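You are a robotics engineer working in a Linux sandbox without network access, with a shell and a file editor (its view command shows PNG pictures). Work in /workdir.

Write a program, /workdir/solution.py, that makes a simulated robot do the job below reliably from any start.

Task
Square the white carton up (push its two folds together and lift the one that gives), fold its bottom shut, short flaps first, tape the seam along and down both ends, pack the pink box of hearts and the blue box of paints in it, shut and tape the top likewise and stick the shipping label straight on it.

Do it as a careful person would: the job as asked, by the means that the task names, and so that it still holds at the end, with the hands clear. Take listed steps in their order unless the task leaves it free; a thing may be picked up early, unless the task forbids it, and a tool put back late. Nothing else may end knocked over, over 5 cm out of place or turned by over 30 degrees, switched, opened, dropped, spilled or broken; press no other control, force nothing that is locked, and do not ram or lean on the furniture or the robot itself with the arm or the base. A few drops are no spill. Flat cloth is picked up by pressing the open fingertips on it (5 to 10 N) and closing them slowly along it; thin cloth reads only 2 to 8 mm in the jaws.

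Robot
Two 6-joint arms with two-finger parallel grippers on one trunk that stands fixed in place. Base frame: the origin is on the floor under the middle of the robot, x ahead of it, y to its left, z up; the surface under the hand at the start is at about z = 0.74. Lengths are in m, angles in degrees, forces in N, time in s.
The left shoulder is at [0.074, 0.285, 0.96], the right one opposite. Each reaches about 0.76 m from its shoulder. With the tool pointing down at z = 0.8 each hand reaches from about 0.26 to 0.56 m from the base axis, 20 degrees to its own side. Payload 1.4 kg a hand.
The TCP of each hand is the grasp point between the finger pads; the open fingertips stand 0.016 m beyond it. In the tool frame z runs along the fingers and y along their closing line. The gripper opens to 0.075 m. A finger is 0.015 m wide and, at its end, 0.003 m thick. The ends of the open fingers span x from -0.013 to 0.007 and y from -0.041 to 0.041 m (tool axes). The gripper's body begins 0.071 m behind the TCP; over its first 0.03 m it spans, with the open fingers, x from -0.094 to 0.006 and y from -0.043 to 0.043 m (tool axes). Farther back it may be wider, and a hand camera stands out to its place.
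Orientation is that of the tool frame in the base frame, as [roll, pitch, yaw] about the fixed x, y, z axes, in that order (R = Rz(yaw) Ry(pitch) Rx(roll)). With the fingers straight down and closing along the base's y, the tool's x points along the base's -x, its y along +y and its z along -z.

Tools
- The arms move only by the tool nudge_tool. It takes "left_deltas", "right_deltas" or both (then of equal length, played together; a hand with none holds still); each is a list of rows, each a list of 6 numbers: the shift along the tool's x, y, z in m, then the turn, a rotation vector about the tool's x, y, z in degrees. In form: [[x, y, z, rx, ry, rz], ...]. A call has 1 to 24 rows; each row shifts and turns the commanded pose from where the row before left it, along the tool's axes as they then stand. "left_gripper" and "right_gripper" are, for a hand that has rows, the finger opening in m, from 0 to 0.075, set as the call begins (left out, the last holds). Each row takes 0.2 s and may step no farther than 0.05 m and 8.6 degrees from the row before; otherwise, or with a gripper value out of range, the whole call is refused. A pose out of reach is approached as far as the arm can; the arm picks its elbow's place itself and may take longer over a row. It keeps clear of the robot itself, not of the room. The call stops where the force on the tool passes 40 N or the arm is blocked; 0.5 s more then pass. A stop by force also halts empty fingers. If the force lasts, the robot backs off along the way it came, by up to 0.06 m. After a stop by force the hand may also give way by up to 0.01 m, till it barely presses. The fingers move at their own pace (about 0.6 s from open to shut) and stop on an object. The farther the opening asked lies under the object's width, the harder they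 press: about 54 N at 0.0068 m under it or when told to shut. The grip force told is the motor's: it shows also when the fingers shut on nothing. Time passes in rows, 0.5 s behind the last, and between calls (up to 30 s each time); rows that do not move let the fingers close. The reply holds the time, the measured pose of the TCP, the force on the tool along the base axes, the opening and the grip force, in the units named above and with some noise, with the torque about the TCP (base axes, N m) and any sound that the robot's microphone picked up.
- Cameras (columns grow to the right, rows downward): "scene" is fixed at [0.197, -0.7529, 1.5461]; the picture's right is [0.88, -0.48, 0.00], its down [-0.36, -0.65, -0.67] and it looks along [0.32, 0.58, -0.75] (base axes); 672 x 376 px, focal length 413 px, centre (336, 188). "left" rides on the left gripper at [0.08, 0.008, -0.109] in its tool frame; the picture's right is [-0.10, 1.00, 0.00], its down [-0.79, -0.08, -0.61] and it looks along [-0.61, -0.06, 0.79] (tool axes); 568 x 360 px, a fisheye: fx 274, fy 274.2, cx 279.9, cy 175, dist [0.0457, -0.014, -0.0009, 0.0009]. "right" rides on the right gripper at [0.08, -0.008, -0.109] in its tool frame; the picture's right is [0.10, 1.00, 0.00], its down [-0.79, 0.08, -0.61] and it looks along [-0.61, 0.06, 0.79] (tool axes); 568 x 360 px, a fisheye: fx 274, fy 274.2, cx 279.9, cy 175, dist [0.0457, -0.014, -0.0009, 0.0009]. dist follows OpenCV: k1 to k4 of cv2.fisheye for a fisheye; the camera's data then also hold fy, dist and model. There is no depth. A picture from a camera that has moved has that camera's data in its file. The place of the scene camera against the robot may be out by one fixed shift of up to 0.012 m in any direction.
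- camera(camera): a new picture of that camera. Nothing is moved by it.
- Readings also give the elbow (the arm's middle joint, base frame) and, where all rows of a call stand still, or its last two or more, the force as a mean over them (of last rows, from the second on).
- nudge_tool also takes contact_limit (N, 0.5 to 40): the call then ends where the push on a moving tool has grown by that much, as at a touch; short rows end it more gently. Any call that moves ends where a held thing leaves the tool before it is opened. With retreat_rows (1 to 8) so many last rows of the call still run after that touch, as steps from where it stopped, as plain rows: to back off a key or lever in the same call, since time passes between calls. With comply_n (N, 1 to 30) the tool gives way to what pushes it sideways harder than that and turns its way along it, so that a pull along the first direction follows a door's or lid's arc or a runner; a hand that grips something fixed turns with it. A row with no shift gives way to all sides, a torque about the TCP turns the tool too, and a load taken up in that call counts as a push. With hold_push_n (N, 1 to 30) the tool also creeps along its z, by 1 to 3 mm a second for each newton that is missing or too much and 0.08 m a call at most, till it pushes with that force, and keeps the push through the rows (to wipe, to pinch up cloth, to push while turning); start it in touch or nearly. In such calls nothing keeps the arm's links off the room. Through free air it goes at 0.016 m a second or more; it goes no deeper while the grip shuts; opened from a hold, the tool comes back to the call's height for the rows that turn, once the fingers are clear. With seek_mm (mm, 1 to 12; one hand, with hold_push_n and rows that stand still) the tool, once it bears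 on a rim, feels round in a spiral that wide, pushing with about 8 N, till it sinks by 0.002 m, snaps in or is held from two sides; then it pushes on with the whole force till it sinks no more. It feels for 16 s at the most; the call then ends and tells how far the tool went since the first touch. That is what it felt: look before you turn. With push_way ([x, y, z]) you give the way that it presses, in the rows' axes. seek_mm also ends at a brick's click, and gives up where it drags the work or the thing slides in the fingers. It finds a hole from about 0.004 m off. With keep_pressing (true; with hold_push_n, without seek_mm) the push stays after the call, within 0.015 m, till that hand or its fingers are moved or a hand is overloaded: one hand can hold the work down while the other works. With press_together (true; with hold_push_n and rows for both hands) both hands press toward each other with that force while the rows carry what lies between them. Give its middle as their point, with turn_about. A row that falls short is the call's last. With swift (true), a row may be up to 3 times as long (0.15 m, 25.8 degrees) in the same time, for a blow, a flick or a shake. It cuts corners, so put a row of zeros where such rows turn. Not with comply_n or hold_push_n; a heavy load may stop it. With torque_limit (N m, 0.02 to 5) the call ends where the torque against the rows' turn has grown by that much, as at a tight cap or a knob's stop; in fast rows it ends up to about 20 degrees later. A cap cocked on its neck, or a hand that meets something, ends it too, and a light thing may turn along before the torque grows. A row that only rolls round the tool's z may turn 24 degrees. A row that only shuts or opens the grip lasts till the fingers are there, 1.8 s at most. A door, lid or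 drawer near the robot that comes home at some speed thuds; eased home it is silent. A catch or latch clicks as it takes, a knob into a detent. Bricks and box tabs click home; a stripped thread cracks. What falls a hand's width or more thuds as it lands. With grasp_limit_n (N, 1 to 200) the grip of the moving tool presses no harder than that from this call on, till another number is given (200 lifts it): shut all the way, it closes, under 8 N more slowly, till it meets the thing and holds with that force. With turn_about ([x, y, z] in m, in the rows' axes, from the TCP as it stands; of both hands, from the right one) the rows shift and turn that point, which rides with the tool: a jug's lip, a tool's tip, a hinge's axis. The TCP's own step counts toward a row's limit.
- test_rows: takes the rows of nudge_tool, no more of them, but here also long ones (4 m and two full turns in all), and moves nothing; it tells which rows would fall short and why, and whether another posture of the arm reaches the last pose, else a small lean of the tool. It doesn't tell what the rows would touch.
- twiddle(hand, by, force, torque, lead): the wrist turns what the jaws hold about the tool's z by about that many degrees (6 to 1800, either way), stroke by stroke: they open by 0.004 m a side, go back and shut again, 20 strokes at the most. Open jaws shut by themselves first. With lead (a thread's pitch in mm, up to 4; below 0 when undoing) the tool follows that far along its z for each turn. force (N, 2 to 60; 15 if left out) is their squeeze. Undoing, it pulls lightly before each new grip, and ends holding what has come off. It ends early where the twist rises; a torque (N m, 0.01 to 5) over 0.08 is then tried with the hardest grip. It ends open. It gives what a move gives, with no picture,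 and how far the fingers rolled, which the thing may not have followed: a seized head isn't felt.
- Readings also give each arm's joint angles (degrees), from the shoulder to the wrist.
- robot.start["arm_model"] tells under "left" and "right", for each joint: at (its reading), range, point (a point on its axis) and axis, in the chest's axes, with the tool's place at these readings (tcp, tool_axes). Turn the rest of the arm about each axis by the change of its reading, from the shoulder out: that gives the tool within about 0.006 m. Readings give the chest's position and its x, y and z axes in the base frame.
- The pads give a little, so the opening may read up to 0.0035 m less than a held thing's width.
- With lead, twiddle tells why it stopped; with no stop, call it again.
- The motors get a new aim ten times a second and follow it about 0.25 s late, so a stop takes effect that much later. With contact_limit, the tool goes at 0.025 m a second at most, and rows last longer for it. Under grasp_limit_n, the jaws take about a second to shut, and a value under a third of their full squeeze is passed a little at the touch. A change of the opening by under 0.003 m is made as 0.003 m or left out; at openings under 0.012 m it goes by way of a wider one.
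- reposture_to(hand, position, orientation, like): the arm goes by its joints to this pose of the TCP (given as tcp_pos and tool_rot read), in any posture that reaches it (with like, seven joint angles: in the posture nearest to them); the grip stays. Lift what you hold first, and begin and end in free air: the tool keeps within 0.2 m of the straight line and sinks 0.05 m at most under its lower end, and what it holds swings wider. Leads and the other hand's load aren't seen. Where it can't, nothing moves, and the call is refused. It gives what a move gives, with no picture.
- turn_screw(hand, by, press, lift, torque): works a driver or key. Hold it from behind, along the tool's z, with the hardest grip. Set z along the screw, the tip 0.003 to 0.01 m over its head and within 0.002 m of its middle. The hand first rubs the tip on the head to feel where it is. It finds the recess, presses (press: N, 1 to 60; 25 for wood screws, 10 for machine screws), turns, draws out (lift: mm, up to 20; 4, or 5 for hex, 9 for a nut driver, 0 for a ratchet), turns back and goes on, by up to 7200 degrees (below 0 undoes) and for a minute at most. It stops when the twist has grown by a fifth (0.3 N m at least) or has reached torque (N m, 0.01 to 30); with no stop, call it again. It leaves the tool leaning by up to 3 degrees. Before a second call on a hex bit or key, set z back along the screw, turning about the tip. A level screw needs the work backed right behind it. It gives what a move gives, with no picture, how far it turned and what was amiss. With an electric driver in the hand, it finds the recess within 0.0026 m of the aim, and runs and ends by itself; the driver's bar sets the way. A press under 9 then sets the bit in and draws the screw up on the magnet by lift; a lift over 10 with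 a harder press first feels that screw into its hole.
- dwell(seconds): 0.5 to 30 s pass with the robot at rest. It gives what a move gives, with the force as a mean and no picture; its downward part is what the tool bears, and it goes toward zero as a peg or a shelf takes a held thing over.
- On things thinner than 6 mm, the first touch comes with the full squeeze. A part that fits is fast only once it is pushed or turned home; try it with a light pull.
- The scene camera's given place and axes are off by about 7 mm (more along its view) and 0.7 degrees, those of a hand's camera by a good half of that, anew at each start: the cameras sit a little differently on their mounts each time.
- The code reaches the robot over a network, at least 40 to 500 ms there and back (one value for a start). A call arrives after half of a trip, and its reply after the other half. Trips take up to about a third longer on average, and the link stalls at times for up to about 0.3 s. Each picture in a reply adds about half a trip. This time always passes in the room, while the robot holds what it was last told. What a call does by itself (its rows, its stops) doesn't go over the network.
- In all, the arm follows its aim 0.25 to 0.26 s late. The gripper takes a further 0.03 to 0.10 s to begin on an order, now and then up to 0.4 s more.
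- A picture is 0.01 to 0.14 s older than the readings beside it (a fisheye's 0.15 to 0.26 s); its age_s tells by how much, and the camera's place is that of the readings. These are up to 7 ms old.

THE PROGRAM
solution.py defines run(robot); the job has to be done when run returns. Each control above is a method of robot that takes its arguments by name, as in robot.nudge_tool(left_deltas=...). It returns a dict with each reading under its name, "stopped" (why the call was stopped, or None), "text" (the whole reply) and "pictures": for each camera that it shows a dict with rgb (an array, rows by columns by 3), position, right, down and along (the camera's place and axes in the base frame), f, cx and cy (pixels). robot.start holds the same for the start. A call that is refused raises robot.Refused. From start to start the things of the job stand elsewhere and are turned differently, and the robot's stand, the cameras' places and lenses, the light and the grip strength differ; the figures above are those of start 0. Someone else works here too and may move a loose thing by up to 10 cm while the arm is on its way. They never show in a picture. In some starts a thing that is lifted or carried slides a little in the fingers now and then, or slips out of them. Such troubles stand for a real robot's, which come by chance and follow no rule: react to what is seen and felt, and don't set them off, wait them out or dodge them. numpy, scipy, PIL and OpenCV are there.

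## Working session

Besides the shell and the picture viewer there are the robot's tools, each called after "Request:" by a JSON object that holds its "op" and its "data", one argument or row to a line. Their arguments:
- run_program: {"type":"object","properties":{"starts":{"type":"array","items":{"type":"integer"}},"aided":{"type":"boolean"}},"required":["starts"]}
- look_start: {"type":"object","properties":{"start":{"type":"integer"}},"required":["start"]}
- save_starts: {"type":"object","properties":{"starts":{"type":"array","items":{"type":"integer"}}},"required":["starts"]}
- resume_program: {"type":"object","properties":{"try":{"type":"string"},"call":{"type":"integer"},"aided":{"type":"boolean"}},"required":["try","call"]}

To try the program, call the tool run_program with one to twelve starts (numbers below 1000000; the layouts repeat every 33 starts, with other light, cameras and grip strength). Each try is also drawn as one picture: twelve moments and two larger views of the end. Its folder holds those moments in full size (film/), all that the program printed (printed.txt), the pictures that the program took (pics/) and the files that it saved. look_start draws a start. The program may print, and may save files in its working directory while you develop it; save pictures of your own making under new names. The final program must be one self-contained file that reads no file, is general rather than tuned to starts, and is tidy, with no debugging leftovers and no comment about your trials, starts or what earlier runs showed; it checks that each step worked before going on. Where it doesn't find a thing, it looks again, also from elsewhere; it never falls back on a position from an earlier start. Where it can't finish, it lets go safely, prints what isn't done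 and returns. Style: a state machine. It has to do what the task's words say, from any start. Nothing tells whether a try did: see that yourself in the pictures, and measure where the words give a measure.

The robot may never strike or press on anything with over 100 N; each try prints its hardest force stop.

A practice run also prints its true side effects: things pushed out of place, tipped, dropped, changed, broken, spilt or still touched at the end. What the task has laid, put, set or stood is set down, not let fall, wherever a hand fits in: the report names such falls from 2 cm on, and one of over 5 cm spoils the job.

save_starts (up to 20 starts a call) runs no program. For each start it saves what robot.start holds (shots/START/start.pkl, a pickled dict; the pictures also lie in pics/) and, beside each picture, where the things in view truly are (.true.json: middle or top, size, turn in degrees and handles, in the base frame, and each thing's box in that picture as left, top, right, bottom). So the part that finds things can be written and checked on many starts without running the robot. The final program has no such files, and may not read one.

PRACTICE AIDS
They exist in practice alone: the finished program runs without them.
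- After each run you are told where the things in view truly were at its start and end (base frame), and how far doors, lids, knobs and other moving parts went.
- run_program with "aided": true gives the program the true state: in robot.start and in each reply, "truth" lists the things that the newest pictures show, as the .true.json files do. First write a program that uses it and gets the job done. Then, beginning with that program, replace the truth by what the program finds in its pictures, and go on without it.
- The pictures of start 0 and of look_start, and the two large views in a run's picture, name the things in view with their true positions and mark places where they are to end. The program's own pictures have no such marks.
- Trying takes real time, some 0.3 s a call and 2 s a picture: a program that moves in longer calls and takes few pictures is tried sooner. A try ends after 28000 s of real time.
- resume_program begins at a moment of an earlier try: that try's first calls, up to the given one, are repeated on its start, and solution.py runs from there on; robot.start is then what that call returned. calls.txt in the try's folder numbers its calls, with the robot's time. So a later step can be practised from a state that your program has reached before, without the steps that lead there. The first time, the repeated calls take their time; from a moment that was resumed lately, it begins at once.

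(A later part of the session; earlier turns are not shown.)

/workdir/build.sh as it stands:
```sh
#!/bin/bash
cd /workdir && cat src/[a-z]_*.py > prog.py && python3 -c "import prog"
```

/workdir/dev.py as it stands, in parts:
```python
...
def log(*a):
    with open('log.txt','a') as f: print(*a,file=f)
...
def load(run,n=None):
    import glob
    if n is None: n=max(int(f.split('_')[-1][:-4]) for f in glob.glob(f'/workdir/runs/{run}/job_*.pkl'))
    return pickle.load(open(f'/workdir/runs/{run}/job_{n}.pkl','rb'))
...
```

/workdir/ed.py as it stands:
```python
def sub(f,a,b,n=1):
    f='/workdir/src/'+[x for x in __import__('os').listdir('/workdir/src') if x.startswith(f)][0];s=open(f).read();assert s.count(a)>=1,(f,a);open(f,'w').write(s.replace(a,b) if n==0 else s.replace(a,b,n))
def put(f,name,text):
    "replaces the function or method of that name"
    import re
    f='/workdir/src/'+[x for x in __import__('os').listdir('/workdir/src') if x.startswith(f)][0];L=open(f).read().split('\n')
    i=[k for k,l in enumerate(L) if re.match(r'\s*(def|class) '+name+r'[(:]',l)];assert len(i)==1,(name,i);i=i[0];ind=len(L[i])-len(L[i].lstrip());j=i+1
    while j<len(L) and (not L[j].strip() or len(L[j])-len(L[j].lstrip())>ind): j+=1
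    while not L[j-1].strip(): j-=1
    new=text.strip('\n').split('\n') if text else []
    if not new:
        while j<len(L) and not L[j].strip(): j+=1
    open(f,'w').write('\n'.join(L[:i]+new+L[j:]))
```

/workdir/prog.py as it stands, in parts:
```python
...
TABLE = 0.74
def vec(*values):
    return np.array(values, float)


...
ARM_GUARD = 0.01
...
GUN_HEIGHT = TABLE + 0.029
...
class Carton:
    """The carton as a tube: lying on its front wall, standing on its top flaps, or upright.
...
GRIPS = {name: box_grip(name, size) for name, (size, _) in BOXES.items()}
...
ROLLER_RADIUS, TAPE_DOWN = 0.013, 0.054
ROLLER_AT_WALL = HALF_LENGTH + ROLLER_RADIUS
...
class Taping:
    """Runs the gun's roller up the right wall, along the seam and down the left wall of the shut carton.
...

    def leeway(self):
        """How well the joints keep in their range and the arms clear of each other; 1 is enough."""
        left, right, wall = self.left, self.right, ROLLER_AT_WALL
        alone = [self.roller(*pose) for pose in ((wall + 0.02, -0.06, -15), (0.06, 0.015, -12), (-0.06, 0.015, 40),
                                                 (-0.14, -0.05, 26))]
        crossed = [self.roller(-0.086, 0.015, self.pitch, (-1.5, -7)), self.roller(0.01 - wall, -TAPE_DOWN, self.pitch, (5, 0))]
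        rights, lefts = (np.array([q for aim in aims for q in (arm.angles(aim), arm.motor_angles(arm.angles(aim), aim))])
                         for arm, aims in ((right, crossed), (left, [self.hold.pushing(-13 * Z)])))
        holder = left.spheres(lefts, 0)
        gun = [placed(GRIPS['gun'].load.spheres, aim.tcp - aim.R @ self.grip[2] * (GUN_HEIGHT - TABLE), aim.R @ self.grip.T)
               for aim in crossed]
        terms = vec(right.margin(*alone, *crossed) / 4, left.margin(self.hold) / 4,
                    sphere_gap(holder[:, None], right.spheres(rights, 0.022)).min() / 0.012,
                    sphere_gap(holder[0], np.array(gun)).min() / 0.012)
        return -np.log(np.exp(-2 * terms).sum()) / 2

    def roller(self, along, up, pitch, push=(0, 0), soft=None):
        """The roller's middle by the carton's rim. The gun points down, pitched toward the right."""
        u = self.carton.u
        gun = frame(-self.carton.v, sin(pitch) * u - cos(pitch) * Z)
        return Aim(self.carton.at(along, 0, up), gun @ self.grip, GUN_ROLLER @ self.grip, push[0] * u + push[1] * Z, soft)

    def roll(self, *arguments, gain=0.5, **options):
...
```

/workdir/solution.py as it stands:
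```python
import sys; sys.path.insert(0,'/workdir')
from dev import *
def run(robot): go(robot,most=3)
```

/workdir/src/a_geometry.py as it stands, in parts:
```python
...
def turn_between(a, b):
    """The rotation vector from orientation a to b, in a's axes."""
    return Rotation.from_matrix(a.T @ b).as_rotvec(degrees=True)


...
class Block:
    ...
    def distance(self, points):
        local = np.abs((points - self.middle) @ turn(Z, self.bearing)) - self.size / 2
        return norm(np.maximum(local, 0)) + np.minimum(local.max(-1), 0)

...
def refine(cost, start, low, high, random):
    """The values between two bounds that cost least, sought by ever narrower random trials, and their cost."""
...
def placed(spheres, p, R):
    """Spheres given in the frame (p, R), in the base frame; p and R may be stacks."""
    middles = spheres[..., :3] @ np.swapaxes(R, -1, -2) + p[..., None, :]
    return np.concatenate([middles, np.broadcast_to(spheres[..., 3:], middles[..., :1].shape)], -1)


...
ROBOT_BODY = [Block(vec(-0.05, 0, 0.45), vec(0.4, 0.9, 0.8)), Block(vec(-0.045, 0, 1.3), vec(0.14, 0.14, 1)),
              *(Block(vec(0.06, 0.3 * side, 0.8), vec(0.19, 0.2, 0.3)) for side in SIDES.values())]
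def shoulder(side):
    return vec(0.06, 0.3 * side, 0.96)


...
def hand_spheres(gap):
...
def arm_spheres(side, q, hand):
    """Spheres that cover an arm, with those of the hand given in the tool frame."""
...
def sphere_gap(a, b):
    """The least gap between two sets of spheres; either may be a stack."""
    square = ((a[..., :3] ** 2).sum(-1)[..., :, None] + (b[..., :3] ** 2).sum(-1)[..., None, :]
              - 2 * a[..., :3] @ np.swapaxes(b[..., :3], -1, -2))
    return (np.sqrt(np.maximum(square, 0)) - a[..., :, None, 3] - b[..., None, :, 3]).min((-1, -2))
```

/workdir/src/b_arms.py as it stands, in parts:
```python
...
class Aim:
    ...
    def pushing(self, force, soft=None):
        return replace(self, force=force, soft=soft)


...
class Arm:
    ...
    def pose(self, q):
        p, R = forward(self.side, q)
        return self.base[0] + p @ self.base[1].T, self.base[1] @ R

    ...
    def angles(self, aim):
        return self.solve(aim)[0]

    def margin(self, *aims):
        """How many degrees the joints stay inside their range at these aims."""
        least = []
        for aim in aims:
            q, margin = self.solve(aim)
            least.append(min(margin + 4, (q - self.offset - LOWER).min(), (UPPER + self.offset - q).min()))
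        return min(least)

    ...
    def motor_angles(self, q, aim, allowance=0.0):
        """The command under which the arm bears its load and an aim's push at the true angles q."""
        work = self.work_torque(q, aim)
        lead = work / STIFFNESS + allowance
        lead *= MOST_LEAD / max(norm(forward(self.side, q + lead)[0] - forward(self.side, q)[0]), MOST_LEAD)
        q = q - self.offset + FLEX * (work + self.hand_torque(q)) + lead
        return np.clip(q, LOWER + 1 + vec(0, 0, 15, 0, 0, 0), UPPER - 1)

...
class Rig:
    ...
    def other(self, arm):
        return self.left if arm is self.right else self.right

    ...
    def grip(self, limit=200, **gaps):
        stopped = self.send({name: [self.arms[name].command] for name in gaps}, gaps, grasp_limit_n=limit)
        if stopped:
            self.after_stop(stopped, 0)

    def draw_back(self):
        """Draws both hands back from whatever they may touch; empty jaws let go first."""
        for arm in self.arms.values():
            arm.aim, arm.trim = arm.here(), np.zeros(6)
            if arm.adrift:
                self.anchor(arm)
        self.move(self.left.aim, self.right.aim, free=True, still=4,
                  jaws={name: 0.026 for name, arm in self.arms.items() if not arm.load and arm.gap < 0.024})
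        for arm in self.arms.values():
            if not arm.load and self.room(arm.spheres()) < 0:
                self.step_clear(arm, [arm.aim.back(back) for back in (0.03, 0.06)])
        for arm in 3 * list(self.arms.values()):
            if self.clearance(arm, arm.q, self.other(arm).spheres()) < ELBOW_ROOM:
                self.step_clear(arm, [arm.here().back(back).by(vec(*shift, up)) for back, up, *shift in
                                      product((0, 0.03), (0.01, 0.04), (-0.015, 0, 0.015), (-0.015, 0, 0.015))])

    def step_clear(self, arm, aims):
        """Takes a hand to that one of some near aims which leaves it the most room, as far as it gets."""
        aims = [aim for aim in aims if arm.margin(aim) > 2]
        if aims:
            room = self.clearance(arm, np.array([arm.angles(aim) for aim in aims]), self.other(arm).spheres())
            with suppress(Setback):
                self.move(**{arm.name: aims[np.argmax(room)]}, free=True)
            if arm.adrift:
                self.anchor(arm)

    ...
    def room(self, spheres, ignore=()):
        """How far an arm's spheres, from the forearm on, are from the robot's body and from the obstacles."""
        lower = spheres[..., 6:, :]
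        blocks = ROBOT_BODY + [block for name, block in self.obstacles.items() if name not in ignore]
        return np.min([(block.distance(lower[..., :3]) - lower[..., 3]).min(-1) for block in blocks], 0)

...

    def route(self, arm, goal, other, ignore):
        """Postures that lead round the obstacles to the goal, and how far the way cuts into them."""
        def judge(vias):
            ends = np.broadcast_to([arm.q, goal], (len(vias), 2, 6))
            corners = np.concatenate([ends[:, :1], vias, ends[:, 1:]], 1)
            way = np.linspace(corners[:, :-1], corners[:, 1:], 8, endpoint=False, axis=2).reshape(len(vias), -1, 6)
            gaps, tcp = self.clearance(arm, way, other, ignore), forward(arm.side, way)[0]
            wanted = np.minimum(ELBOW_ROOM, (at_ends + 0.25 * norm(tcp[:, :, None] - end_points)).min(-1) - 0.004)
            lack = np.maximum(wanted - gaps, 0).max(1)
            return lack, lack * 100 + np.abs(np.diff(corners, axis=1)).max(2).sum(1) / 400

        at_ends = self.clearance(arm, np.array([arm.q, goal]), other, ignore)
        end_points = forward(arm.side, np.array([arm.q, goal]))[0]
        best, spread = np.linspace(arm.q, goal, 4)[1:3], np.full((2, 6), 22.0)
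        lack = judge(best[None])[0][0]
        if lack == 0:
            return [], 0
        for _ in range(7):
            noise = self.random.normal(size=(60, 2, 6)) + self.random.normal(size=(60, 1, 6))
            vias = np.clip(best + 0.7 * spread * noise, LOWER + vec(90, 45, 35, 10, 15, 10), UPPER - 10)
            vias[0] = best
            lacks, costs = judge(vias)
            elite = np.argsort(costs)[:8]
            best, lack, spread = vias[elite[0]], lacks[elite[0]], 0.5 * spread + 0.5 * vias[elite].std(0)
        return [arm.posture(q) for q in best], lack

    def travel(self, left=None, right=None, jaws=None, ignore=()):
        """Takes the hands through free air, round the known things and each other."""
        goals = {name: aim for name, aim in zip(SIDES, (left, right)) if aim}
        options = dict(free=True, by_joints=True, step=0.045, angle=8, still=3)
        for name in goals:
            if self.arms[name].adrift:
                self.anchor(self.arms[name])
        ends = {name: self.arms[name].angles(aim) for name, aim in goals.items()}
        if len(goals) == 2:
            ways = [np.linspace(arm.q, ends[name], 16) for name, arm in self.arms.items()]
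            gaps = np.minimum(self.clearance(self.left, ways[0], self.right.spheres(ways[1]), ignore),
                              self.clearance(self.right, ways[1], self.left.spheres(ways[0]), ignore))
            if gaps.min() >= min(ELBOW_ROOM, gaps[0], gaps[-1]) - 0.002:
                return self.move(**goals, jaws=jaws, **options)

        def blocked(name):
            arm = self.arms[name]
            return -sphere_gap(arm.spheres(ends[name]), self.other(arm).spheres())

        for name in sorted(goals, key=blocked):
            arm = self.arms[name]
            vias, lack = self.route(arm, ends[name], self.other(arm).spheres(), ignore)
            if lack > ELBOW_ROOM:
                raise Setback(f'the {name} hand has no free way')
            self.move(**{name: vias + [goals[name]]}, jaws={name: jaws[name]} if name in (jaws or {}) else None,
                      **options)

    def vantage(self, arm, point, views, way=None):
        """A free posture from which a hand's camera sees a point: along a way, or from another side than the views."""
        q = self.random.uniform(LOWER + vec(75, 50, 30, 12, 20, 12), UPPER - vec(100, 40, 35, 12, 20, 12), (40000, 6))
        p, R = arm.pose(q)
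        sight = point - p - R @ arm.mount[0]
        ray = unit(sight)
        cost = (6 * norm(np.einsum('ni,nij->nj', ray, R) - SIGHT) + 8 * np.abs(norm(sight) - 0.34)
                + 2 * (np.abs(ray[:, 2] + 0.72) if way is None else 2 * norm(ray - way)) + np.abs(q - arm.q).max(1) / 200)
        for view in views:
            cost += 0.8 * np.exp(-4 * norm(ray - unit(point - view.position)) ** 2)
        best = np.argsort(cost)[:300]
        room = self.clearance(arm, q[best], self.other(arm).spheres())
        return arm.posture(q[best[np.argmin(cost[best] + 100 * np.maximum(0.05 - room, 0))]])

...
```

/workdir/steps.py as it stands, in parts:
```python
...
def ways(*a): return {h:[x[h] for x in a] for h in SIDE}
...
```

```bash
cd /workdir && sed -n '/^def table_grid/,/^def calibrate/p' src/c_vision.py | tail -85; python3 - <<'E'
from dev import *
import glob
for r in ['087_start9','087_start1','087_start4','088_start0','088_start1','088_start4']:
    job,_,_=load(r,28)
    for a in(job.left,job.right):
        sh=shoulder(a.side);print(r,a.name,'shoulder shift',((a.base[0]+a.base[1]@sh-sh)*1e3).round(1),'rot',turn_between(np.eye(3),a.base[1]).round(2),a.offset.round(2),((a.mount[0]-a.given_mount[0])*1e3).round(1))
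E
```

```text
    pixels, distance = view.project(grid), norm(grid - view.position)
    sharp = distance ** 2 < 0.004 * view.focal[0] * (view.position[2] - TABLE)
    found = []
    for image, mask, lookup in ((grey, view.free, None),
                                (view.sample(grey, pixels), view.sample(view.free, pixels) * sharp, pixels)):
        keys, descriptors = sift.detectAndCompute(image, cv2.erode(mask.astype(np.uint8), np.ones((7, 7))))
        if len(keys) < 2:
            found.append(None)
            continue
        spots = np.float32([key.pt for key in keys])
        if lookup is not None:
            spots = cv2.remap(np.float32(lookup), spots[None], None, cv2.INTER_LINEAR)[0]
        found.append((view.local_rays(spots), np.sqrt(descriptors / descriptors.sum(1, keepdims=True)),
                      view.sample(wood, spots) > 0.7))
    return found


def matched_rays(views):
    """For each mark seen in two views: their numbers, the two rays in the cameras' axes, and whether it is wood."""
    marks, matches = [features(view) for view in views], []
    for i, j in combinations(range(len(views)), 2):
        for first, second in zip(marks[i], marks[j]):
            if not first or not second or norm(views[i].position - views[j].position) < 0.04:
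                continue
            unlike = 1 - first[1] @ second[1].T
            best, (least, runner_up) = unlike.argmin(1), np.partition(unlike, 1, axis=1)[:, :2].T
            good = (unlike.argmin(0)[best] == np.arange(len(best))) & (least < 0.55 * runner_up) & (least < 0.1)
            matches.append(np.c_[np.tile([i, j], (len(best), 1)), first[0], second[0][best],
                                 first[2] & second[2][best]][good])
    matches = np.vstack(matches)
    return matches[:, :2].astype(int), matches[:, 2:8].reshape(-1, 2, 3), matches[:, 8] > 0


def ray_misses(origins, rays):
    """The angle by which two rays miss each other, and how it changes as either camera shifts and turns."""
    (a, b), base = rays, origins[1] - origins[0]
    across_a, across_b, normal = np.cross(base, a), np.cross(base, b), np.cross(a, b)
    scale = np.hypot(norm(across_a), norm(across_b))[:, None]
    miss = (normal * base).sum(1, keepdims=True) / scale
    by_shift = normal / scale - miss * (np.cross(a, across_a) + np.cross(b, across_b)) / scale ** 2
    return miss[:, 0], np.array([np.c_[-by_shift, np.cross(across_b, a) / scale],
                                 np.c_[by_shift, np.cross(b, across_a) / scale]])


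def table_misses(origins, rays):
    """Likewise the angle by which two rays meet above or below the table."""
    steep = np.minimum(rays[..., 2:], -0.05)
    depths = (TABLE - origins[..., 2:]) / steep
    hits, along = origins + depths * rays, unit((rays[0] / steep[0] - rays[1] / steep[1]) * LEVEL)
    by_shift = along - Z * (rays * along).sum(-1, keepdims=True) / steep
    slopes = np.concatenate([by_shift, depths * np.cross(rays, by_shift)], -1)
    scale = np.hypot(*norm(slopes[..., 3:]))
    return ((hits[0] - hits[1]) * along).sum(1) / scale, slopes * vec(1, -1)[:, None, None] / scale[:, None]


# What is unknown of an arm: six joint offsets, the shift and turn of its camera, and those of its base.
ARM_DOUBT = vec(1.2, 0.6, 0.6, 3, 3, 3, 0.004, 0.004, 0.004, 0.4, 0.4, 0.4, 0.008, 0.003, 0.003, 0.25, 0.8, 0.05)
SCENE_DOUBT, VIEW_DOUBT = np.repeat([0.01, 0.7], 3), np.repeat([0.0004, 0.08], 3)


def apply_calibration(rig, views, given_scene, state):
    """Poses the arms and views as a state says; gives the change of each view's pose by each of its numbers."""
    rig.scene_pose = given_scene[0] + state[36:39], turn(state[39:42]) @ given_scene[1]
    for arm, part in zip(rig.arms.values(), state[:36].reshape(2, 18)):
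        arm.offset = part[:6].copy()
        arm.mount = arm.given_mount[0] + part[6:9], turn(part[9:12]) @ arm.given_mount[1]
        arm.base = part[12:15] + shoulder(arm.side) - turn(part[15:]) @ shoulder(arm.side), turn(part[15:])
    chain, plain = np.zeros((len(views), 6, len(state))), np.diag(np.repeat([1, np.radians(1)], 3))
    for k, view in enumerate(views):
        rig.place(view)
        if view.camera == 'scene':
            chain[k, :, 36:42] = plain
        else:
            side, first = SIDES[view.camera], 18 * (view.camera == 'right')
            by_base = plain.copy()
            by_base[:3, 3:] = np.radians(np.cross(np.eye(3), view.position - shoulder(side))).T
            chain[k, :, first:first + 18] = np.c_[np.radians(jacobian(side, view.q, view.position)),
                                                  np.kron(np.eye(2), forward(side, view.q)[1]) @ plain, by_base]
        own = slice(42 + 6 * k, 48 + 6 * k)
        chain[k, :, own] = plain
        view.position, view.axes = view.position + state[own][:3], turn(state[own][3:]) @ view.axes
    return chain.reshape(-1, len(state))


def calibrate(rig, views):
087_start9 left shoulder shift [-10.7   1.3   3. ] rot [ 0.15  0.08 -0.  ] [ 0.   -0.03 -0.51 -5.35 -2.6  -1.25] [-5.6  4.8  1.1]
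087_start9 right shoulder shift [13.4 -1.2 -2.8] rot [ 0.14 -0.98 -0.  ] [-1.02  0.93  0.16  2.17 -0.13 -0.5 ] [ 4.6  2.1 -6.9]
087_start1 left shoulder shift [-11.8   1.    2.5] rot [-0.12 -0.17 -0.  ] [ 0.33  0.16  0.04 -2.98  1.08 -0.21] [ 2.6  0.  -1.9]
087_start1 right shoulder shift [11.4 -0.3 -4.4] rot [-0.13 -0.22 -0.  ] [-0.41 -0.2   0.11  2.93 -0.67 -1.95] [ 3.5 -2.6 -1.7]
087_start4 left shoulder shift [-6.9  1.5  1.7] rot [-0.16 -0.14 -0.  ] [ 0.56  0.26 -0.01 -0.21  2.52  1.2 ] [-3.5  0.8  0.6]
087_start4 right shoulder shift [ 9.3 -0.7 -2.7] rot [ 0.05 -0.95 -0.  ] [-0.71  0.6   0.41  2.49 -2.54 -0.74] [-9.4  4.9  6.7]
088_start0 left shoulder shift [-5.4 -0.8  2. ] rot [ 0.   -0.09 -0.  ] [ 0.45  0.16 -0.07 -1.29  2.18  1.89] [ 0.5 -0.4 -1.4]
088_start0 right shoulder shift [ 3.5  0.9 -3.8] rot [-0.12 -0.63 -0.  ] [-1.23  0.26 -0.13  0.99 -3.56 -3.84] [ 1.4  3.6 -3.3]
088_start1 left shoulder shift [-11.5   1.2   2. ] rot [-0.11 -0.23 -0.  ] [ 0.35  0.1   0.02 -2.92  1.09 -0.2 ] [ 2.7  0.2 -2. ]
088_start1 right shoulder shift [11.5 -0.5 -4.2] rot [-0.14 -0.29 -0.  ] [-0.35 -0.26  0.19  2.84 -0.67 -1.92] [ 3.4 -2.8 -1.5]
088_start4 left shoulder shift [-6.8  1.3  1.8] rot [-0.11 -0.07 -0.  ] [ 0.6   0.18  0.02 -0.2   2.53  1.18] [-3.6  0.7  0.5]
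088_start4 right shoulder shift [ 8.6 -0.5 -3. ] rot [ 0.07 -0.94 -0.  ] [-0.79  0.7   0.33  2.5  -2.55 -0.7 ] [-9.   5.1  6.3]
```

```bash
cd /workdir && ./lt 545 546 088_start4 | grep -E "leeway|fit" | tail -3;  ./lt 581 600 088_start4 | cut -c1-230; ./lt 284 286 088_start4 | grep -E "leeway|fit"; ./lt 343 380 088_start4 | cut -c1-200
```

```text
   fit card slr s0.84 [405,-91,-83,90,88,87,41,47] +- [0.3,0.4,0.3,0.4]
   fit card slr s0.68 [404,-91,-83,90,90,91,91,47] +- [0.3,0.4,0.3,0.4]
   leeway 2.04 slant -5 pitch 85 hold [-0.045 -0.002  0.003] [ 0.26 -0.39 -0.88]
#581 r e[0 -2 1] 1d F[-2 1 -10] R7 g22 |482 -85 792 y-83 >> ['heard: rip']
#582 r e[-1 -1 3] 1d F[-1 1 -6] R6 g22 |482 -85 792 y-83 >> ['heard: rip']
#583 r e[-1 2 5] 1d F[-1 1 -6] R6 g22 |482 -85 792 y-83 >> ['heard: rip']
#585 down_left_wall:2076 l e[-3 2 -2] 0d F[0 0 0] R5 g0 G17/13/15/11 |482 -85 792 y-83
#586 down_left_wall:2077 l e[-3 3 -3] 1d F[0 0 0] R2 g0 G14/10/13/8 |482 -85 792 y-83
#587 down_left_wall:2078 l e[-5 4 1] 1d F[1 -1 -6] R11 g0 G13/9/8/4 |482 -85 792 y-83
#588 down_left_wall:2079 l e[1 0 1] 0d F[0 1 -12] R13 g0 L79/8 G13/9/6/2 |482 -85 792 y-83
#589 r e[-1 -1 -1] 0d F[-1 1 -4] R6 g22 G13/8/6/1 |482 -85 792 y-83
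#590 r e[0 5 -6] 2d F[0 0 -4] R4 g22 G8/4/2/-2 |482 -85 792 y-83
#591 r e[-5 -1 14] 3d F[0 0 1] R6 g22 G15/15/12/12 |482 -85 792 y-83 >> ['the right forearm leant on something,up to 7 N']
#592 r e[-5 -1 14] 3d F[0 0 -3] R5 g22 G15/20/12/17 |482 -85 792 y-83 >> ["right hand out of reach,approached as far as the arm can: row 1 (row 1: the arm would meet the robot's body; sh
!! SETBACK Setback a hand fell short of its way [('tape',2318),('lay',2110),('down_left_wall',2085),('<genexpr>',2085),('roll',2042),('move',509),('after_stop',533)]
   fit card slr s0.94 [411,-70,-90,90,76,82,36,51] +- [0.4,0.5,0.2,0.5]
   leeway 2.39 slant 1 pitch 85 hold [-0.027 -0.017  0.003] [ 0.3  -0.38 -0.87]
#343 r e[0 -3 0] 1d F[-1 1 -10] R8 g22 Ft=2 |349 -74 861 y-90 >> ['heard: rip']
#344 r e[1 2 2] 1d F[-1 1 -7] R6 g22 Ft=2 |349 -74 861 y-90 >> ['heard: rip,rip']
#345 r e[1 2 5] 1d F[-1 1 -7] R7 g22 Ft=2 |349 -74 861 y-90
#347 down_left_wall:2076 l e[-4 2 -5] 1d F[0 0 1] R1 g0 G22/17/19/15 Ft=2 |349 -73 861 y-90
#348 down_left_wall:2077 l e[0 2 -2] 0d F[0 0 0] R2 g0 G22/17/19/14 Ft=2 |349 -73 861 y-90
#349 down_left_wall:2078 l e[-3 2 1] 1d F[1 -1 -6] R12 g0 L41/3 G20/16/13/10 |349 -74 861 y-90
#350 down_left_wall:2079 l e[1 0 1] 0d F[0 1 -12] R12 g0 L79/8 G19/15/9/6 |349 -74 861 y-90
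#351 r e[-1 -1 -1] 1d F[-1 1 -4] R7 g22 G19/14/9/4 |349 -74 861 y-90
#352 r e[2 10 -14] 4d F[0 -1 -3] R7 g22 G17/12/7/2 |349 -74 861 y-90
#353 r e[-6 -4 8] 1d F[0 0 0] R9 g22 G26/19/19/11 |349 -74 861 y-90
#354 r e[-4 -4 7] 1d F[0 0 0] R9 g22 G28/22/21/15 |349 -74 861 y-90
#355 r e[-2 -2 4] 1d F[0 0 0] R6 g22 G28/23/21/16 |349 -74 861 y-90
#356 r e[1 -5 -7] 2d F[0 -3 0] R9 g22 G38/30/30/21 |349 -74 861 y-90 >> ['heard: rip']
#357 r e[0 -7 -10] 0d F[0 -5 0] R14 g22 L44/6 G42/38/34/28 Ft=2 |349 -75 861 y-91 >> ['heard: rip']
#358 r e[0 -7 0] 0d F[0 -5 -1] R9 g22 Ft=2 |349 -75 861 y-91
#359 r e[-1 -9 2] 1d F[0 -5 -1] R3 g22 Ft=2 |348 -76 861 y-91
#360 r e[0 -8 4] 0d F[0 -6 -1] R8 g22 Ft=2 |348 -76 861 y-91
#361 r e[-3 -1 0] 1d F[0 0 0] R7 g22 G47/42/40/35 Ft=2 |348 -76 861 y-91
#362 down_left_wall:2092 l e[-3 3 -8] 2d F[0 0 2] R2 g0 Ft=2 |347 -76 861 y-92
#363 down_left_wall:2093 l e[0 -1 -5] 1d F[-1 -1 2] R2 g0 Ft=2 |347 -76 861 y-92
#364 cut:2099 r e[1 -1 -3] 1d F[0 0 0] R4 g22 |346 -83 861 y-91
#365 cut:2102 r e[0 -5 -9] 1d F[0 0 -1] R6 g22 L46/4 |346 -83 861 y-91
#366 cut:2102 r e[3 1 -7] 0d F[-1 0 0] R7 g22 L46/3 |346 -83 861 y-91 >> ['heard: snap']
#369 put:1524 r e[0 0 4] 1d F[1 0 0] R3 g22 |346 -83 861 y-91
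#370 r e[1 -1 4] 1d F[0 0 0] R3 g22 |346 -83 861 y-91
#371 r e[1 -2 3] 0d F[1 0 -1] R4 g22 |346 -83 861 y-91
#372 r e[-2 1 1] 0d F[1 0 -1] R1 g22 |346 -83 861 y-91
#373 r e[-2 2 -1] 0d F[1 0 -1] R5 g22 |346 -83 861 y-91
#374 let_r e[-1 1 -1] 0d F[1 0 -1] R2 g60 |346 -83 861 y-91
#375 r e[3 -2 5] 1d F[0 0 -1] R1 g60 |346 -83 861 y-91
== #377 852s check_tape
#378 look_again:1360 l e[-4 0 -3] 1d F[0 0 1] R3 g75 |346 -83 861 y-91
#380 look_again:1360 r e[0 1 1] 1d F[-1 -1 1] R3 g75 |346 -83 861 y-91
```

```bash
cd /workdir && sed -n '/^ROBOT_BODY/,/^def shoulder/p' src/a_geometry.py; grep "^#592" runs/088_start4/log.txt | cut -c100-500; cat > t22.py <<'E'
from dev import *
for run,n in(('088_start4',592),('088_start4',377),('088_start1',262)):
  job,st,T=load(run,n)
  t=job.taping;L,R=job.left,job.right
  for pose in((-0.086,0.015,t.pitch,(-1.5,-7)),(-0.125,-0.016,t.pitch,(0,-.5)),(-0.11,-0.054,t.pitch,(5,0)),(-0.125,-0.054,60),(-0.125,-0.054,45)):
    a=t.roller(*pose);q=R.motor_angles(R.angles(a),a);sp=arm_spheres(-1,q,hand_spheres(0.022))
    print(run,n,pose[:3],q.round(),[(int((b.distance(sp[:,:3])-sp[:,3]).argmin()),round((b.distance(sp[:,:3])-sp[:,3]).min()*1e3)) for b in ROBOT_BODY],sp[[5,6,11,12,14],:3].round(2).tolist())
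E
python3 t22.py
```

```text
ROBOT_BODY = [Block(vec(-0.05, 0, 0.45), vec(0.4, 0.9, 0.8)), Block(vec(-0.045, 0, 1.3), vec(0.14, 0.14, 1)),
              *(Block(vec(0.06, 0.3 * side, 0.8), vec(0.19, 0.2, 0.3)) for side in SIDES.values())]


def shoulder(side):
90 Rt=90 |482 -85 792 y-83 t90 >> ["right hand out of reach, approached as far as the arm can: row 1 (row 1: the arm would meet the robot's body; short by 0.009 m and 2.0 degrees)", 'the right forearm leant on something, up to 5 N']
088_start4 592 (-0.086, 0.015, np.float64(85.0)) [ 77.  65.  74. -54. 164. -72.] [(11, 30), (4, 47), (11, -13), (0, -30)] [[0.12, -0.05, 1.07], [0.14, 0.04, 1.1], [0.17, 0.16, 0.93], [0.17, 0.15, 0.95], [0.18, 0.22, 0.99]]
088_start4 592 (-0.125, -0.016, np.float64(85.0)) [ 78.  77.  53. -41. 168. -82.] [(11, 17), (4, 43), (11, -43), (0, -30)] [[0.12, -0.03, 1.02], [0.14, 0.05, 1.06], [0.17, 0.2, 0.92], [0.17, 0.19, 0.94], [0.18, 0.26, 0.98]]
088_start4 592 (-0.11, -0.054, np.float64(85.0)) [ 76.  80.  58. -46. 173. -84.] [(11, -17), (4, 50), (11, -24), (0, -30)] [[0.13, -0.03, 1.0], [0.15, 0.06, 1.03], [0.18, 0.18, 0.87], [0.18, 0.18, 0.89], [0.2, 0.25, 0.93]]
088_start4 592 (-0.125, -0.054, 60) [ 76.  57.  76. -39. 166. -52.] [(0, 70), (4, 51), (18, 1), (0, -30)] [[0.12, -0.06, 1.1], [0.14, 0.02, 1.14], [0.17, 0.15, 0.99], [0.17, 0.15, 1.01], [0.19, 0.22, 1.04]]
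088_start4 592 (-0.125, -0.054, 45) [ 74.  43.  91. -39. 163. -35.] [(0, 70), (5, 58), (18, 46), (0, -30)] [[0.12, -0.11, 1.15], [0.14, -0.03, 1.19], [0.18, 0.11, 1.03], [0.18, 0.1, 1.05], [0.2, 0.18, 1.08]]
088_start4 377 (-0.086, 0.015, np.float64(85.0)) [ 73.  67.  58. -39. 161. -71.] [(0, 70), (4, 59), (11, 5), (0, -30)] [[0.14, -0.05, 1.06], [0.16, 0.03, 1.11], [0.2, 0.18, 0.98], [0.2, 0.18, 1.0], [0.22, 0.24, 1.04]]
088_start4 377 (-0.125, -0.016, np.float64(85.0)) [ 74.  86.  22. -20. 164. -81.] [(0, 70), (4, 58), (11, -1), (0, -30)] [[0.14, -0.03, 0.98], [0.15, 0.03, 1.04], [0.21, 0.22, 0.97], [0.21, 0.21, 0.99], [0.23, 0.28, 1.02]]
088_start4 377 (-0.11, -0.054, np.float64(85.0)) [ 73.  82.  40. -32. 169. -83.] [(11, 46), (4, 64), (10, 6), (0, -30)] [[0.14, -0.03, 1.0], [0.17, 0.04, 1.05], [0.22, 0.2, 0.93], [0.22, 0.2, 0.94], [0.24, 0.27, 0.98]]
088_start4 377 (-0.125, -0.054, 60) [ 73.  62.  59. -34. 163. -59.] [(0, 70), (4, 61), (11, 36), (0, -30)] [[0.13, -0.06, 1.08], [0.16, 0.01, 1.14], [0.21, 0.18, 1.02], [0.2, 0.17, 1.04], [0.23, 0.24, 1.08]]
088_start4 377 (-0.125, -0.054, 45) [ 71.  48.  75. -38. 162. -44.] [(0, 70), (5, 67), (11, 85), (0, -30)] [[0.13, -0.09, 1.14], [0.15, -0.02, 1.19], [0.21, 0.13, 1.06], [0.2, 0.13, 1.08], [0.23, 0.2, 1.12]]
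088_start1 262 (-0.086, 0.015, np.float64(85.0)) [ 76.  55.  79. -53. 155. -76.] [(0, 70), (4, 53), (18, 15), (0, -30)] [[0.12, -0.07, 1.11], [0.14, 0.01, 1.14], [0.17, 0.15, 0.99], [0.17, 0.14, 1.01], [0.19, 0.2, 1.05]]
088_start1 262 (-0.125, -0.016, np.float64(85.0)) [ 77.  66.  62. -45. 158. -86.] [(0, 70), (4, 47), (11, -18), (0, -30)] [[0.12, -0.05, 1.07], [0.14, 0.03, 1.11], [0.17, 0.18, 0.98], [0.17, 0.17, 1.0], [0.19, 0.24, 1.04]]
088_start1 262 (-0.11, -0.054, np.float64(85.0)) [ 75.  68.  69. -51. 162. -88.] [(11, 35), (4, 54), (11, -10), (0, -30)] [[0.13, -0.04, 1.06], [0.15, 0.04, 1.09], [0.19, 0.17, 0.93], [0.18, 0.16, 0.95], [0.2, 0.23, 0.99]]
088_start1 262 (-0.125, -0.054, 60) [ 75.  51.  79. -51. 156. -65.] [(0, 70), (5, 53), (11, 41), (0, -30)] [[0.12, -0.08, 1.13], [0.14, -0.0, 1.16], [0.18, 0.14, 1.02], [0.17, 0.13, 1.04], [0.19, 0.19, 1.09]]
088_start1 262 (-0.125, -0.054, 45) [ 73.  39.  91. -53. 155. -51.] [(0, 70), (6, 56), (18, 93), (0, -30)] [[0.11, -0.12, 1.16], [0.14, -0.04, 1.2], [0.18, 0.1, 1.06], [0.18, 0.09, 1.08], [0.19, 0.15, 1.13]]
```

View /workdir/runs/088_start4/film.png

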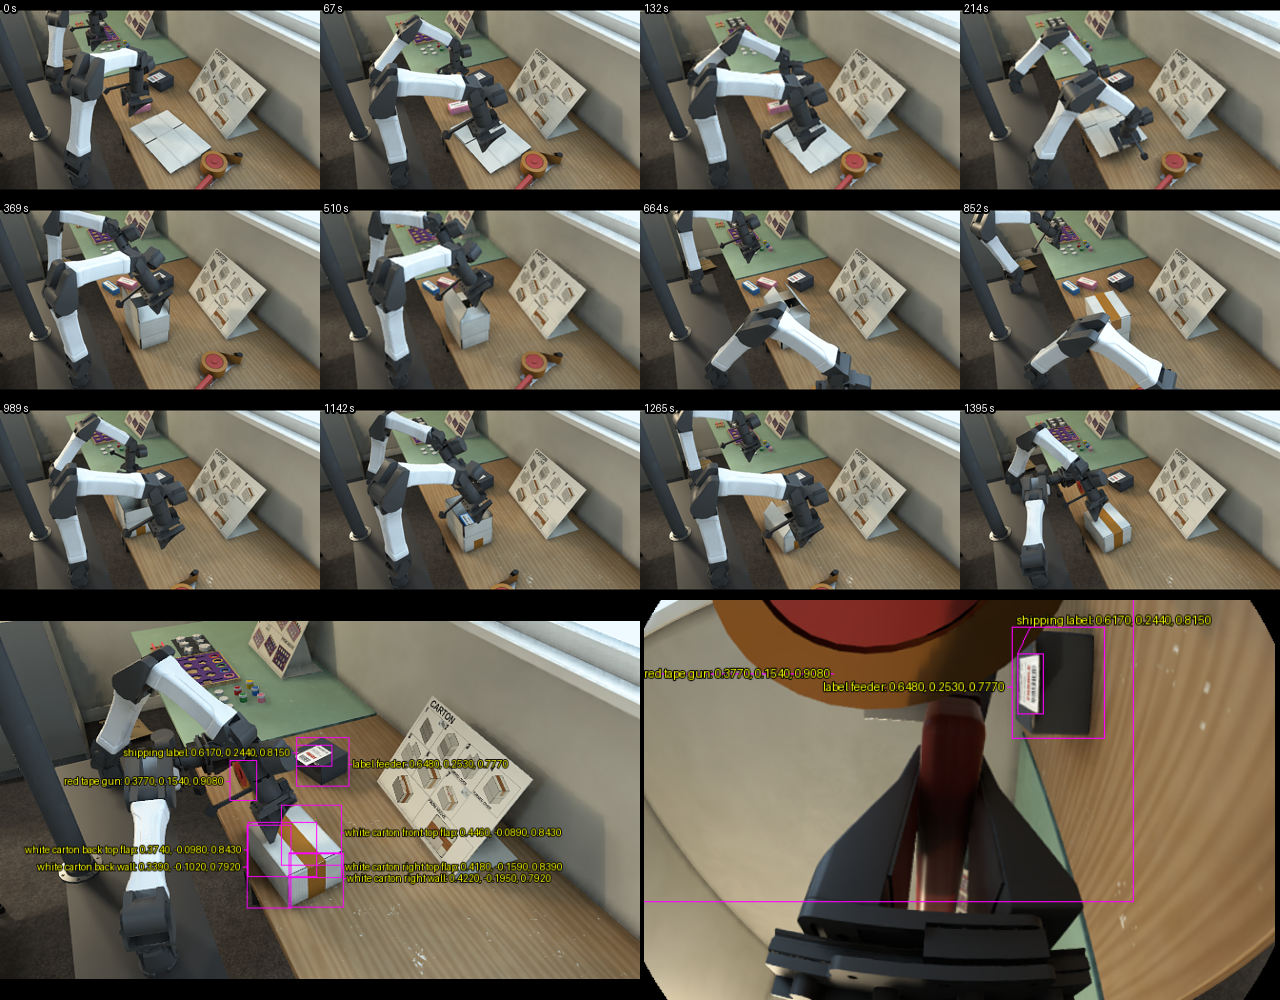

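```bash
cd /workdir && grep -n "spheres(" src/*.py | grep -v "^src/a_" | cut -c1-190 && python3 - <<'E'
from ed import *
put('b','spheres','''
    def hand(self, gap=None):
        hand = hand_spheres(self.gap if gap is None else gap)
        return np.vstack([hand, self.load.spheres]) if self.load else hand

    def spheres(self, q=None, gap=None):
        return placed(arm_spheres(self.side, self.q if q is None else q, self.hand(gap)), *self.base)

    def as_read(self, q=None, gap=None):
        """The arm's spheres where the robot itself takes them to be, as it keeps the arms apart."""
        return arm_spheres(self.side, (self.q if q is None else q) - self.offset, self.hand(gap))
''')
put('b','clearance','''
    def clearance(self, arm, q, ignore=(), other_q=None):
        apart = sphere_gap(arm.as_read(q), self.other(arm).as_read(other_q)) - ARM_GUARD
        return np.minimum(apart, self.room(arm.spheres(q), ignore))
''')
sub('b',"self.clearance(arm, arm.q, self.other(arm).spheres())","self.clearance(arm, arm.q)")
sub('b',"for aim in aims]), self.other(arm).spheres())","for aim in aims]))")
sub('b',"def route(self, arm, goal, other, ignore)","def route(self, arm, goal, ignore)")
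sub('b',"self.clearance(arm, way, other, ignore)","self.clearance(arm, way, ignore)")
sub('b',"np.array([arm.q, goal]), other, ignore)","np.array([arm.q, goal]), ignore)")
sub('b','''self.clearance(self.left, ways[0], self.right.spheres(ways[1]), ignore),
                              self.clearance(self.right, ways[1], self.left.spheres(ways[0]), ignore))''','''self.clearance(self.left, ways[0], ignore, ways[1]),
                              self.clearance(self.right, ways[1], ignore, ways[0]))''')
sub('b',"-sphere_gap(arm.spheres(ends[name]), self.other(arm).spheres())","-sphere_gap(arm.as_read(ends[name]), self.other(arm).as_read())")
sub('b',"ends[name], self.other(arm).spheres(), ignore)","ends[name], ignore)")
sub('b',"self.clearance(arm, q[best], self.other(arm).spheres())","self.clearance(arm, q[best])")
put('j','leeway','''
    def leeway(self):
        """How well the joints keep in their range and the arms clear of all else; 1 is enough."""
        left, right, wall = self.left, self.right, ROLLER_AT_WALL
        alone = [self.roller(*pose) for pose in ((wall + 0.02, -0.06, -15), (0.06, 0.015, -12), (-0.06, 0.015, 40),
                                                 (-0.14, -0.05, 26))]
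        crossed = [self.roller(-0.1, 0.012, self.pitch, (-1, -6)), self.roller(-wall - 0.004, -0.016, self.pitch),
                   self.roller(0.008 - wall, -TAPE_DOWN, self.pitch, (5, -1.5))]
        rights, lefts = ([arm.angles(aim) for aim in aims] for arm, aims in ((right, crossed), (left, [self.hold])))
        rights += [right.motor_angles(q, aim) + right.offset for q, aim in zip(rights, crossed)]
        lefts += [left.motor_angles(lefts[0], self.hold.pushing(-13 * Z)) + left.offset]
        taper = right.as_read(np.array(rights), 0.022)
        gun = np.array([placed(GRIPS['gun'].load.spheres, aim.tcp - aim.R @ self.grip[2] * (GUN_HEIGHT - TABLE),
                               aim.R @ self.grip.T) for aim in crossed])
        terms = vec(right.margin(*alone, *crossed) / 4, left.margin(self.hold) / 4,
                    (sphere_gap(left.as_read(np.array(lefts), 0)[:, None], taper).min() + 0.004) / 0.012,
                    sphere_gap(left.spheres(lefts[0], 0), gun).min() / 0.012,
                    (self.rig.room(taper, ['carton']).min() + 0.022) / 0.012,
                    (self.rig.room(gun, ['carton', 'gun']).min() + 0.005) / 0.008)
        self.terms = terms
        return -np.log(np.exp(-2 * terms).sum()) / 2
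''')
sub('j',"self.rig.room(taper, ['carton'])","self.rig.room(taper, ['carton', 'gun'])")
E
./build.sh; cat > t23.py <<'E'
from dev import *
import time,sys
job,st,T=load(sys.argv[1],int(sys.argv[2]));job.right.load=None;sc=job.scene;job.rig.obstacles={'table':job.rig.obstacles['table']}
for st in('upright','bottom up'):
  for x in(0.39,0.41,0.43,0.45,0.47):
    def mk(t):
        sc.carton=Carton(st,vec(x,t[7],t[8],90,90,90,90,90));return Taping(sc,t[:7])
    t0=time.time();b=vec(0,82,0.02,-0.03,30,26,-60,-0.08,-92)
    for _ in range(2): b,c=refine(lambda t:-mk(t).leeway(),b,vec(-12,76,-0.02,-0.045,-10,10,-90,-0.2,-115),vec(18,85,0.05,0.01,80,31,0,0,-75),job.rig.random)
    t=mk(b);print(st,x,'%.2f'%t.leeway(),b.round(3).tolist(),t.terms.round(1),'%.0fs'%(time.time()-t0))
E
(python3 t23.py 088_start4 555 > a1.txt &  python3 t23.py 088_start1 227 > a2.txt; wait); cat a1.txt a2.txt
```

```text
src/b_arms.py:140:    def spheres(self, q=None, gap=None):
src/b_arms.py:141:        hand = hand_spheres(self.gap if gap is None else gap)
src/b_arms.py:143:        return placed(arm_spheres(self.side, self.q if q is None else q, hand), *self.base)
src/b_arms.py:313:            if not arm.load and self.room(arm.spheres()) < 0:
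src/b_arms.py:316:            if self.clearance(arm, arm.q, self.other(arm).spheres()) < ELBOW_ROOM:
src/b_arms.py:324:            room = self.clearance(arm, np.array([arm.angles(aim) for aim in aims]), self.other(arm).spheres())
src/b_arms.py:344:        spheres = arm.spheres(q)
src/b_arms.py:383:            gaps = np.minimum(self.clearance(self.left, ways[0], self.right.spheres(ways[1]), ignore),
src/b_arms.py:384:                              self.clearance(self.right, ways[1], self.left.spheres(ways[0]), ignore))
src/b_arms.py:390:            return -sphere_gap(arm.spheres(ends[name]), self.other(arm).spheres())
src/b_arms.py:394:            vias, lack = self.route(arm, ends[name], self.other(arm).spheres(), ignore)
src/b_arms.py:411:        room = self.clearance(arm, q[best], self.other(arm).spheres())
src/b_arms.py:416:        view = View(camera, picture, np.vstack([arm.spheres() for arm in self.arms.values()]))
src/g_scene.py:80:        room = self.rig.room(arm.spheres(np.array([arm.angles(aim) for aim in aims]), gap), ignore).min()
src/j_closing.py:153:        holder = left.spheres(lefts, 0)
src/j_closing.py:157:                    sphere_gap(holder[:, None], right.spheres(rights, 0.022)).min() / 0.012,
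upright 0.39 1.05 [-6.439, 84.587, -0.018, -0.016, 31.852, 27.677, -61.24, -0.149, -91.682] [ 1.3 10.5  2.1  2.1  2.   3.2] 6s
upright 0.41 1.61 [-5.775, 84.903, -0.002, -0.041, 17.378, 30.885, -75.333, -0.137, -90.273] [ 2.1 11.2  2.5  2.4  2.6  3.2] 7s
upright 0.43 2.23 [-4.82, 85.0, -0.007, -0.039, 31.791, 29.012, -53.739, -0.109, -89.123] [ 2.7 12.   3.3  3.3  3.   3.2] 7s
upright 0.45 2.64 [-2.035, 82.786, -0.008, -0.045, 30.037, 30.538, -56.106, -0.101, -87.602] [ 3.6 12.4  3.5  3.3  3.7  3.2] 6s
upright 0.47 2.79 [-1.848, 83.555, -0.01, -0.045, 34.864, 30.457, -49.876, -0.097, -84.412] [ 4.2 11.4  3.5  3.7  3.8  3.2] 7s
bottom up 0.39 1.79 [0.253, 85.0, -0.002, -0.03, 45.482, 26.208, -67.913, -0.103, -96.29] [ 2.1 11.5  2.5  2.9  3.  11.9] 7s
bottom up 0.41 2.08 [0.757, 84.859, 0.006, -0.038, 50.101, 22.442, -90.0, -0.095, -93.061] [ 2.7  6.2  2.5  3.   3.  11.9] 7s
bottom up 0.43 2.38 [3.966, 85.0, -0.001, -0.041, 59.879, 23.515, -72.182, -0.084, -90.623] [ 3.1  8.1  2.8  3.3  3.3 11.9] 6s
bottom up 0.45 2.90 [10.383, 81.947, 0.006, -0.04, 41.575, 31.0, -51.802, -0.065, -88.931] [ 3.3 11.8  3.4  4.   4.  11.9] 6s
bottom up 0.47 3.11 [8.245, 81.82, -0.011, -0.042, 46.714, 30.412, -39.12, -0.068, -86.73] [ 3.8 10.5  3.5  3.9  4.7 11.9] 6s
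upright 0.39 1.17 [-7.532, 83.057, -0.008, -0.008, 37.037, 30.096, -68.795, -0.148, -91.098] [ 1.6 11.2  1.9  2.2  2.   3.2] 7s
upright 0.41 1.69 [-7.14, 84.123, -0.004, -0.022, 36.418, 29.669, -64.171, -0.128, -90.465] [ 2.1 11.5  2.5  2.9  2.6  3.2] 7s
upright 0.43 2.31 [-6.012, 84.527, -0.007, -0.032, 37.123, 29.521, -52.186, -0.111, -89.042] [ 2.8 11.7  3.3  3.2  3.2  3.2] 7s
upright 0.45 2.64 [-1.881, 84.48, -0.002, -0.034, 40.811, 29.625, -57.365, -0.099, -87.392] [ 3.4 11.4  3.5  3.5  3.7  3.2] 6s
upright 0.47 2.77 [-0.709, 80.208, -0.005, -0.045, 36.5, 30.923, -47.303, -0.087, -85.221] [ 3.7 11.6  3.4  3.8  4.2  3.2] 7s
bottom up 0.39 1.79 [-0.202, 81.63, 0.003, -0.044, 33.893, 26.823, -70.542, -0.1, -95.466] [ 2.2 10.9  2.3  3.   2.8 11.9] 7s
bottom up 0.41 2.41 [-0.913, 85.0, -0.006, -0.045, 28.51, 30.356, -61.141, -0.105, -92.984] [ 3.1 11.5  2.9  3.2  3.3 11.9] 6s
bottom up 0.43 2.65 [2.27, 84.075, -0.006, -0.044, 38.961, 30.721, -52.373, -0.088, -90.392] [ 3.3 12.1  3.2  3.7  3.4 11.9] 6s
bottom up 0.45 2.99 [8.434, 85.0, 0.0, -0.031, 52.291, 30.931, -49.174, -0.068, -88.356] [ 3.5 11.3  3.6  4.   3.7 11.9] 6s
bottom up 0.47 3.28 [8.22, 83.83, -0.003, -0.045, 46.589, 31.0, -43.101, -0.066, -85.708] [ 4.1 10.5  3.6  4.4  4.2 11.9] 6s
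```

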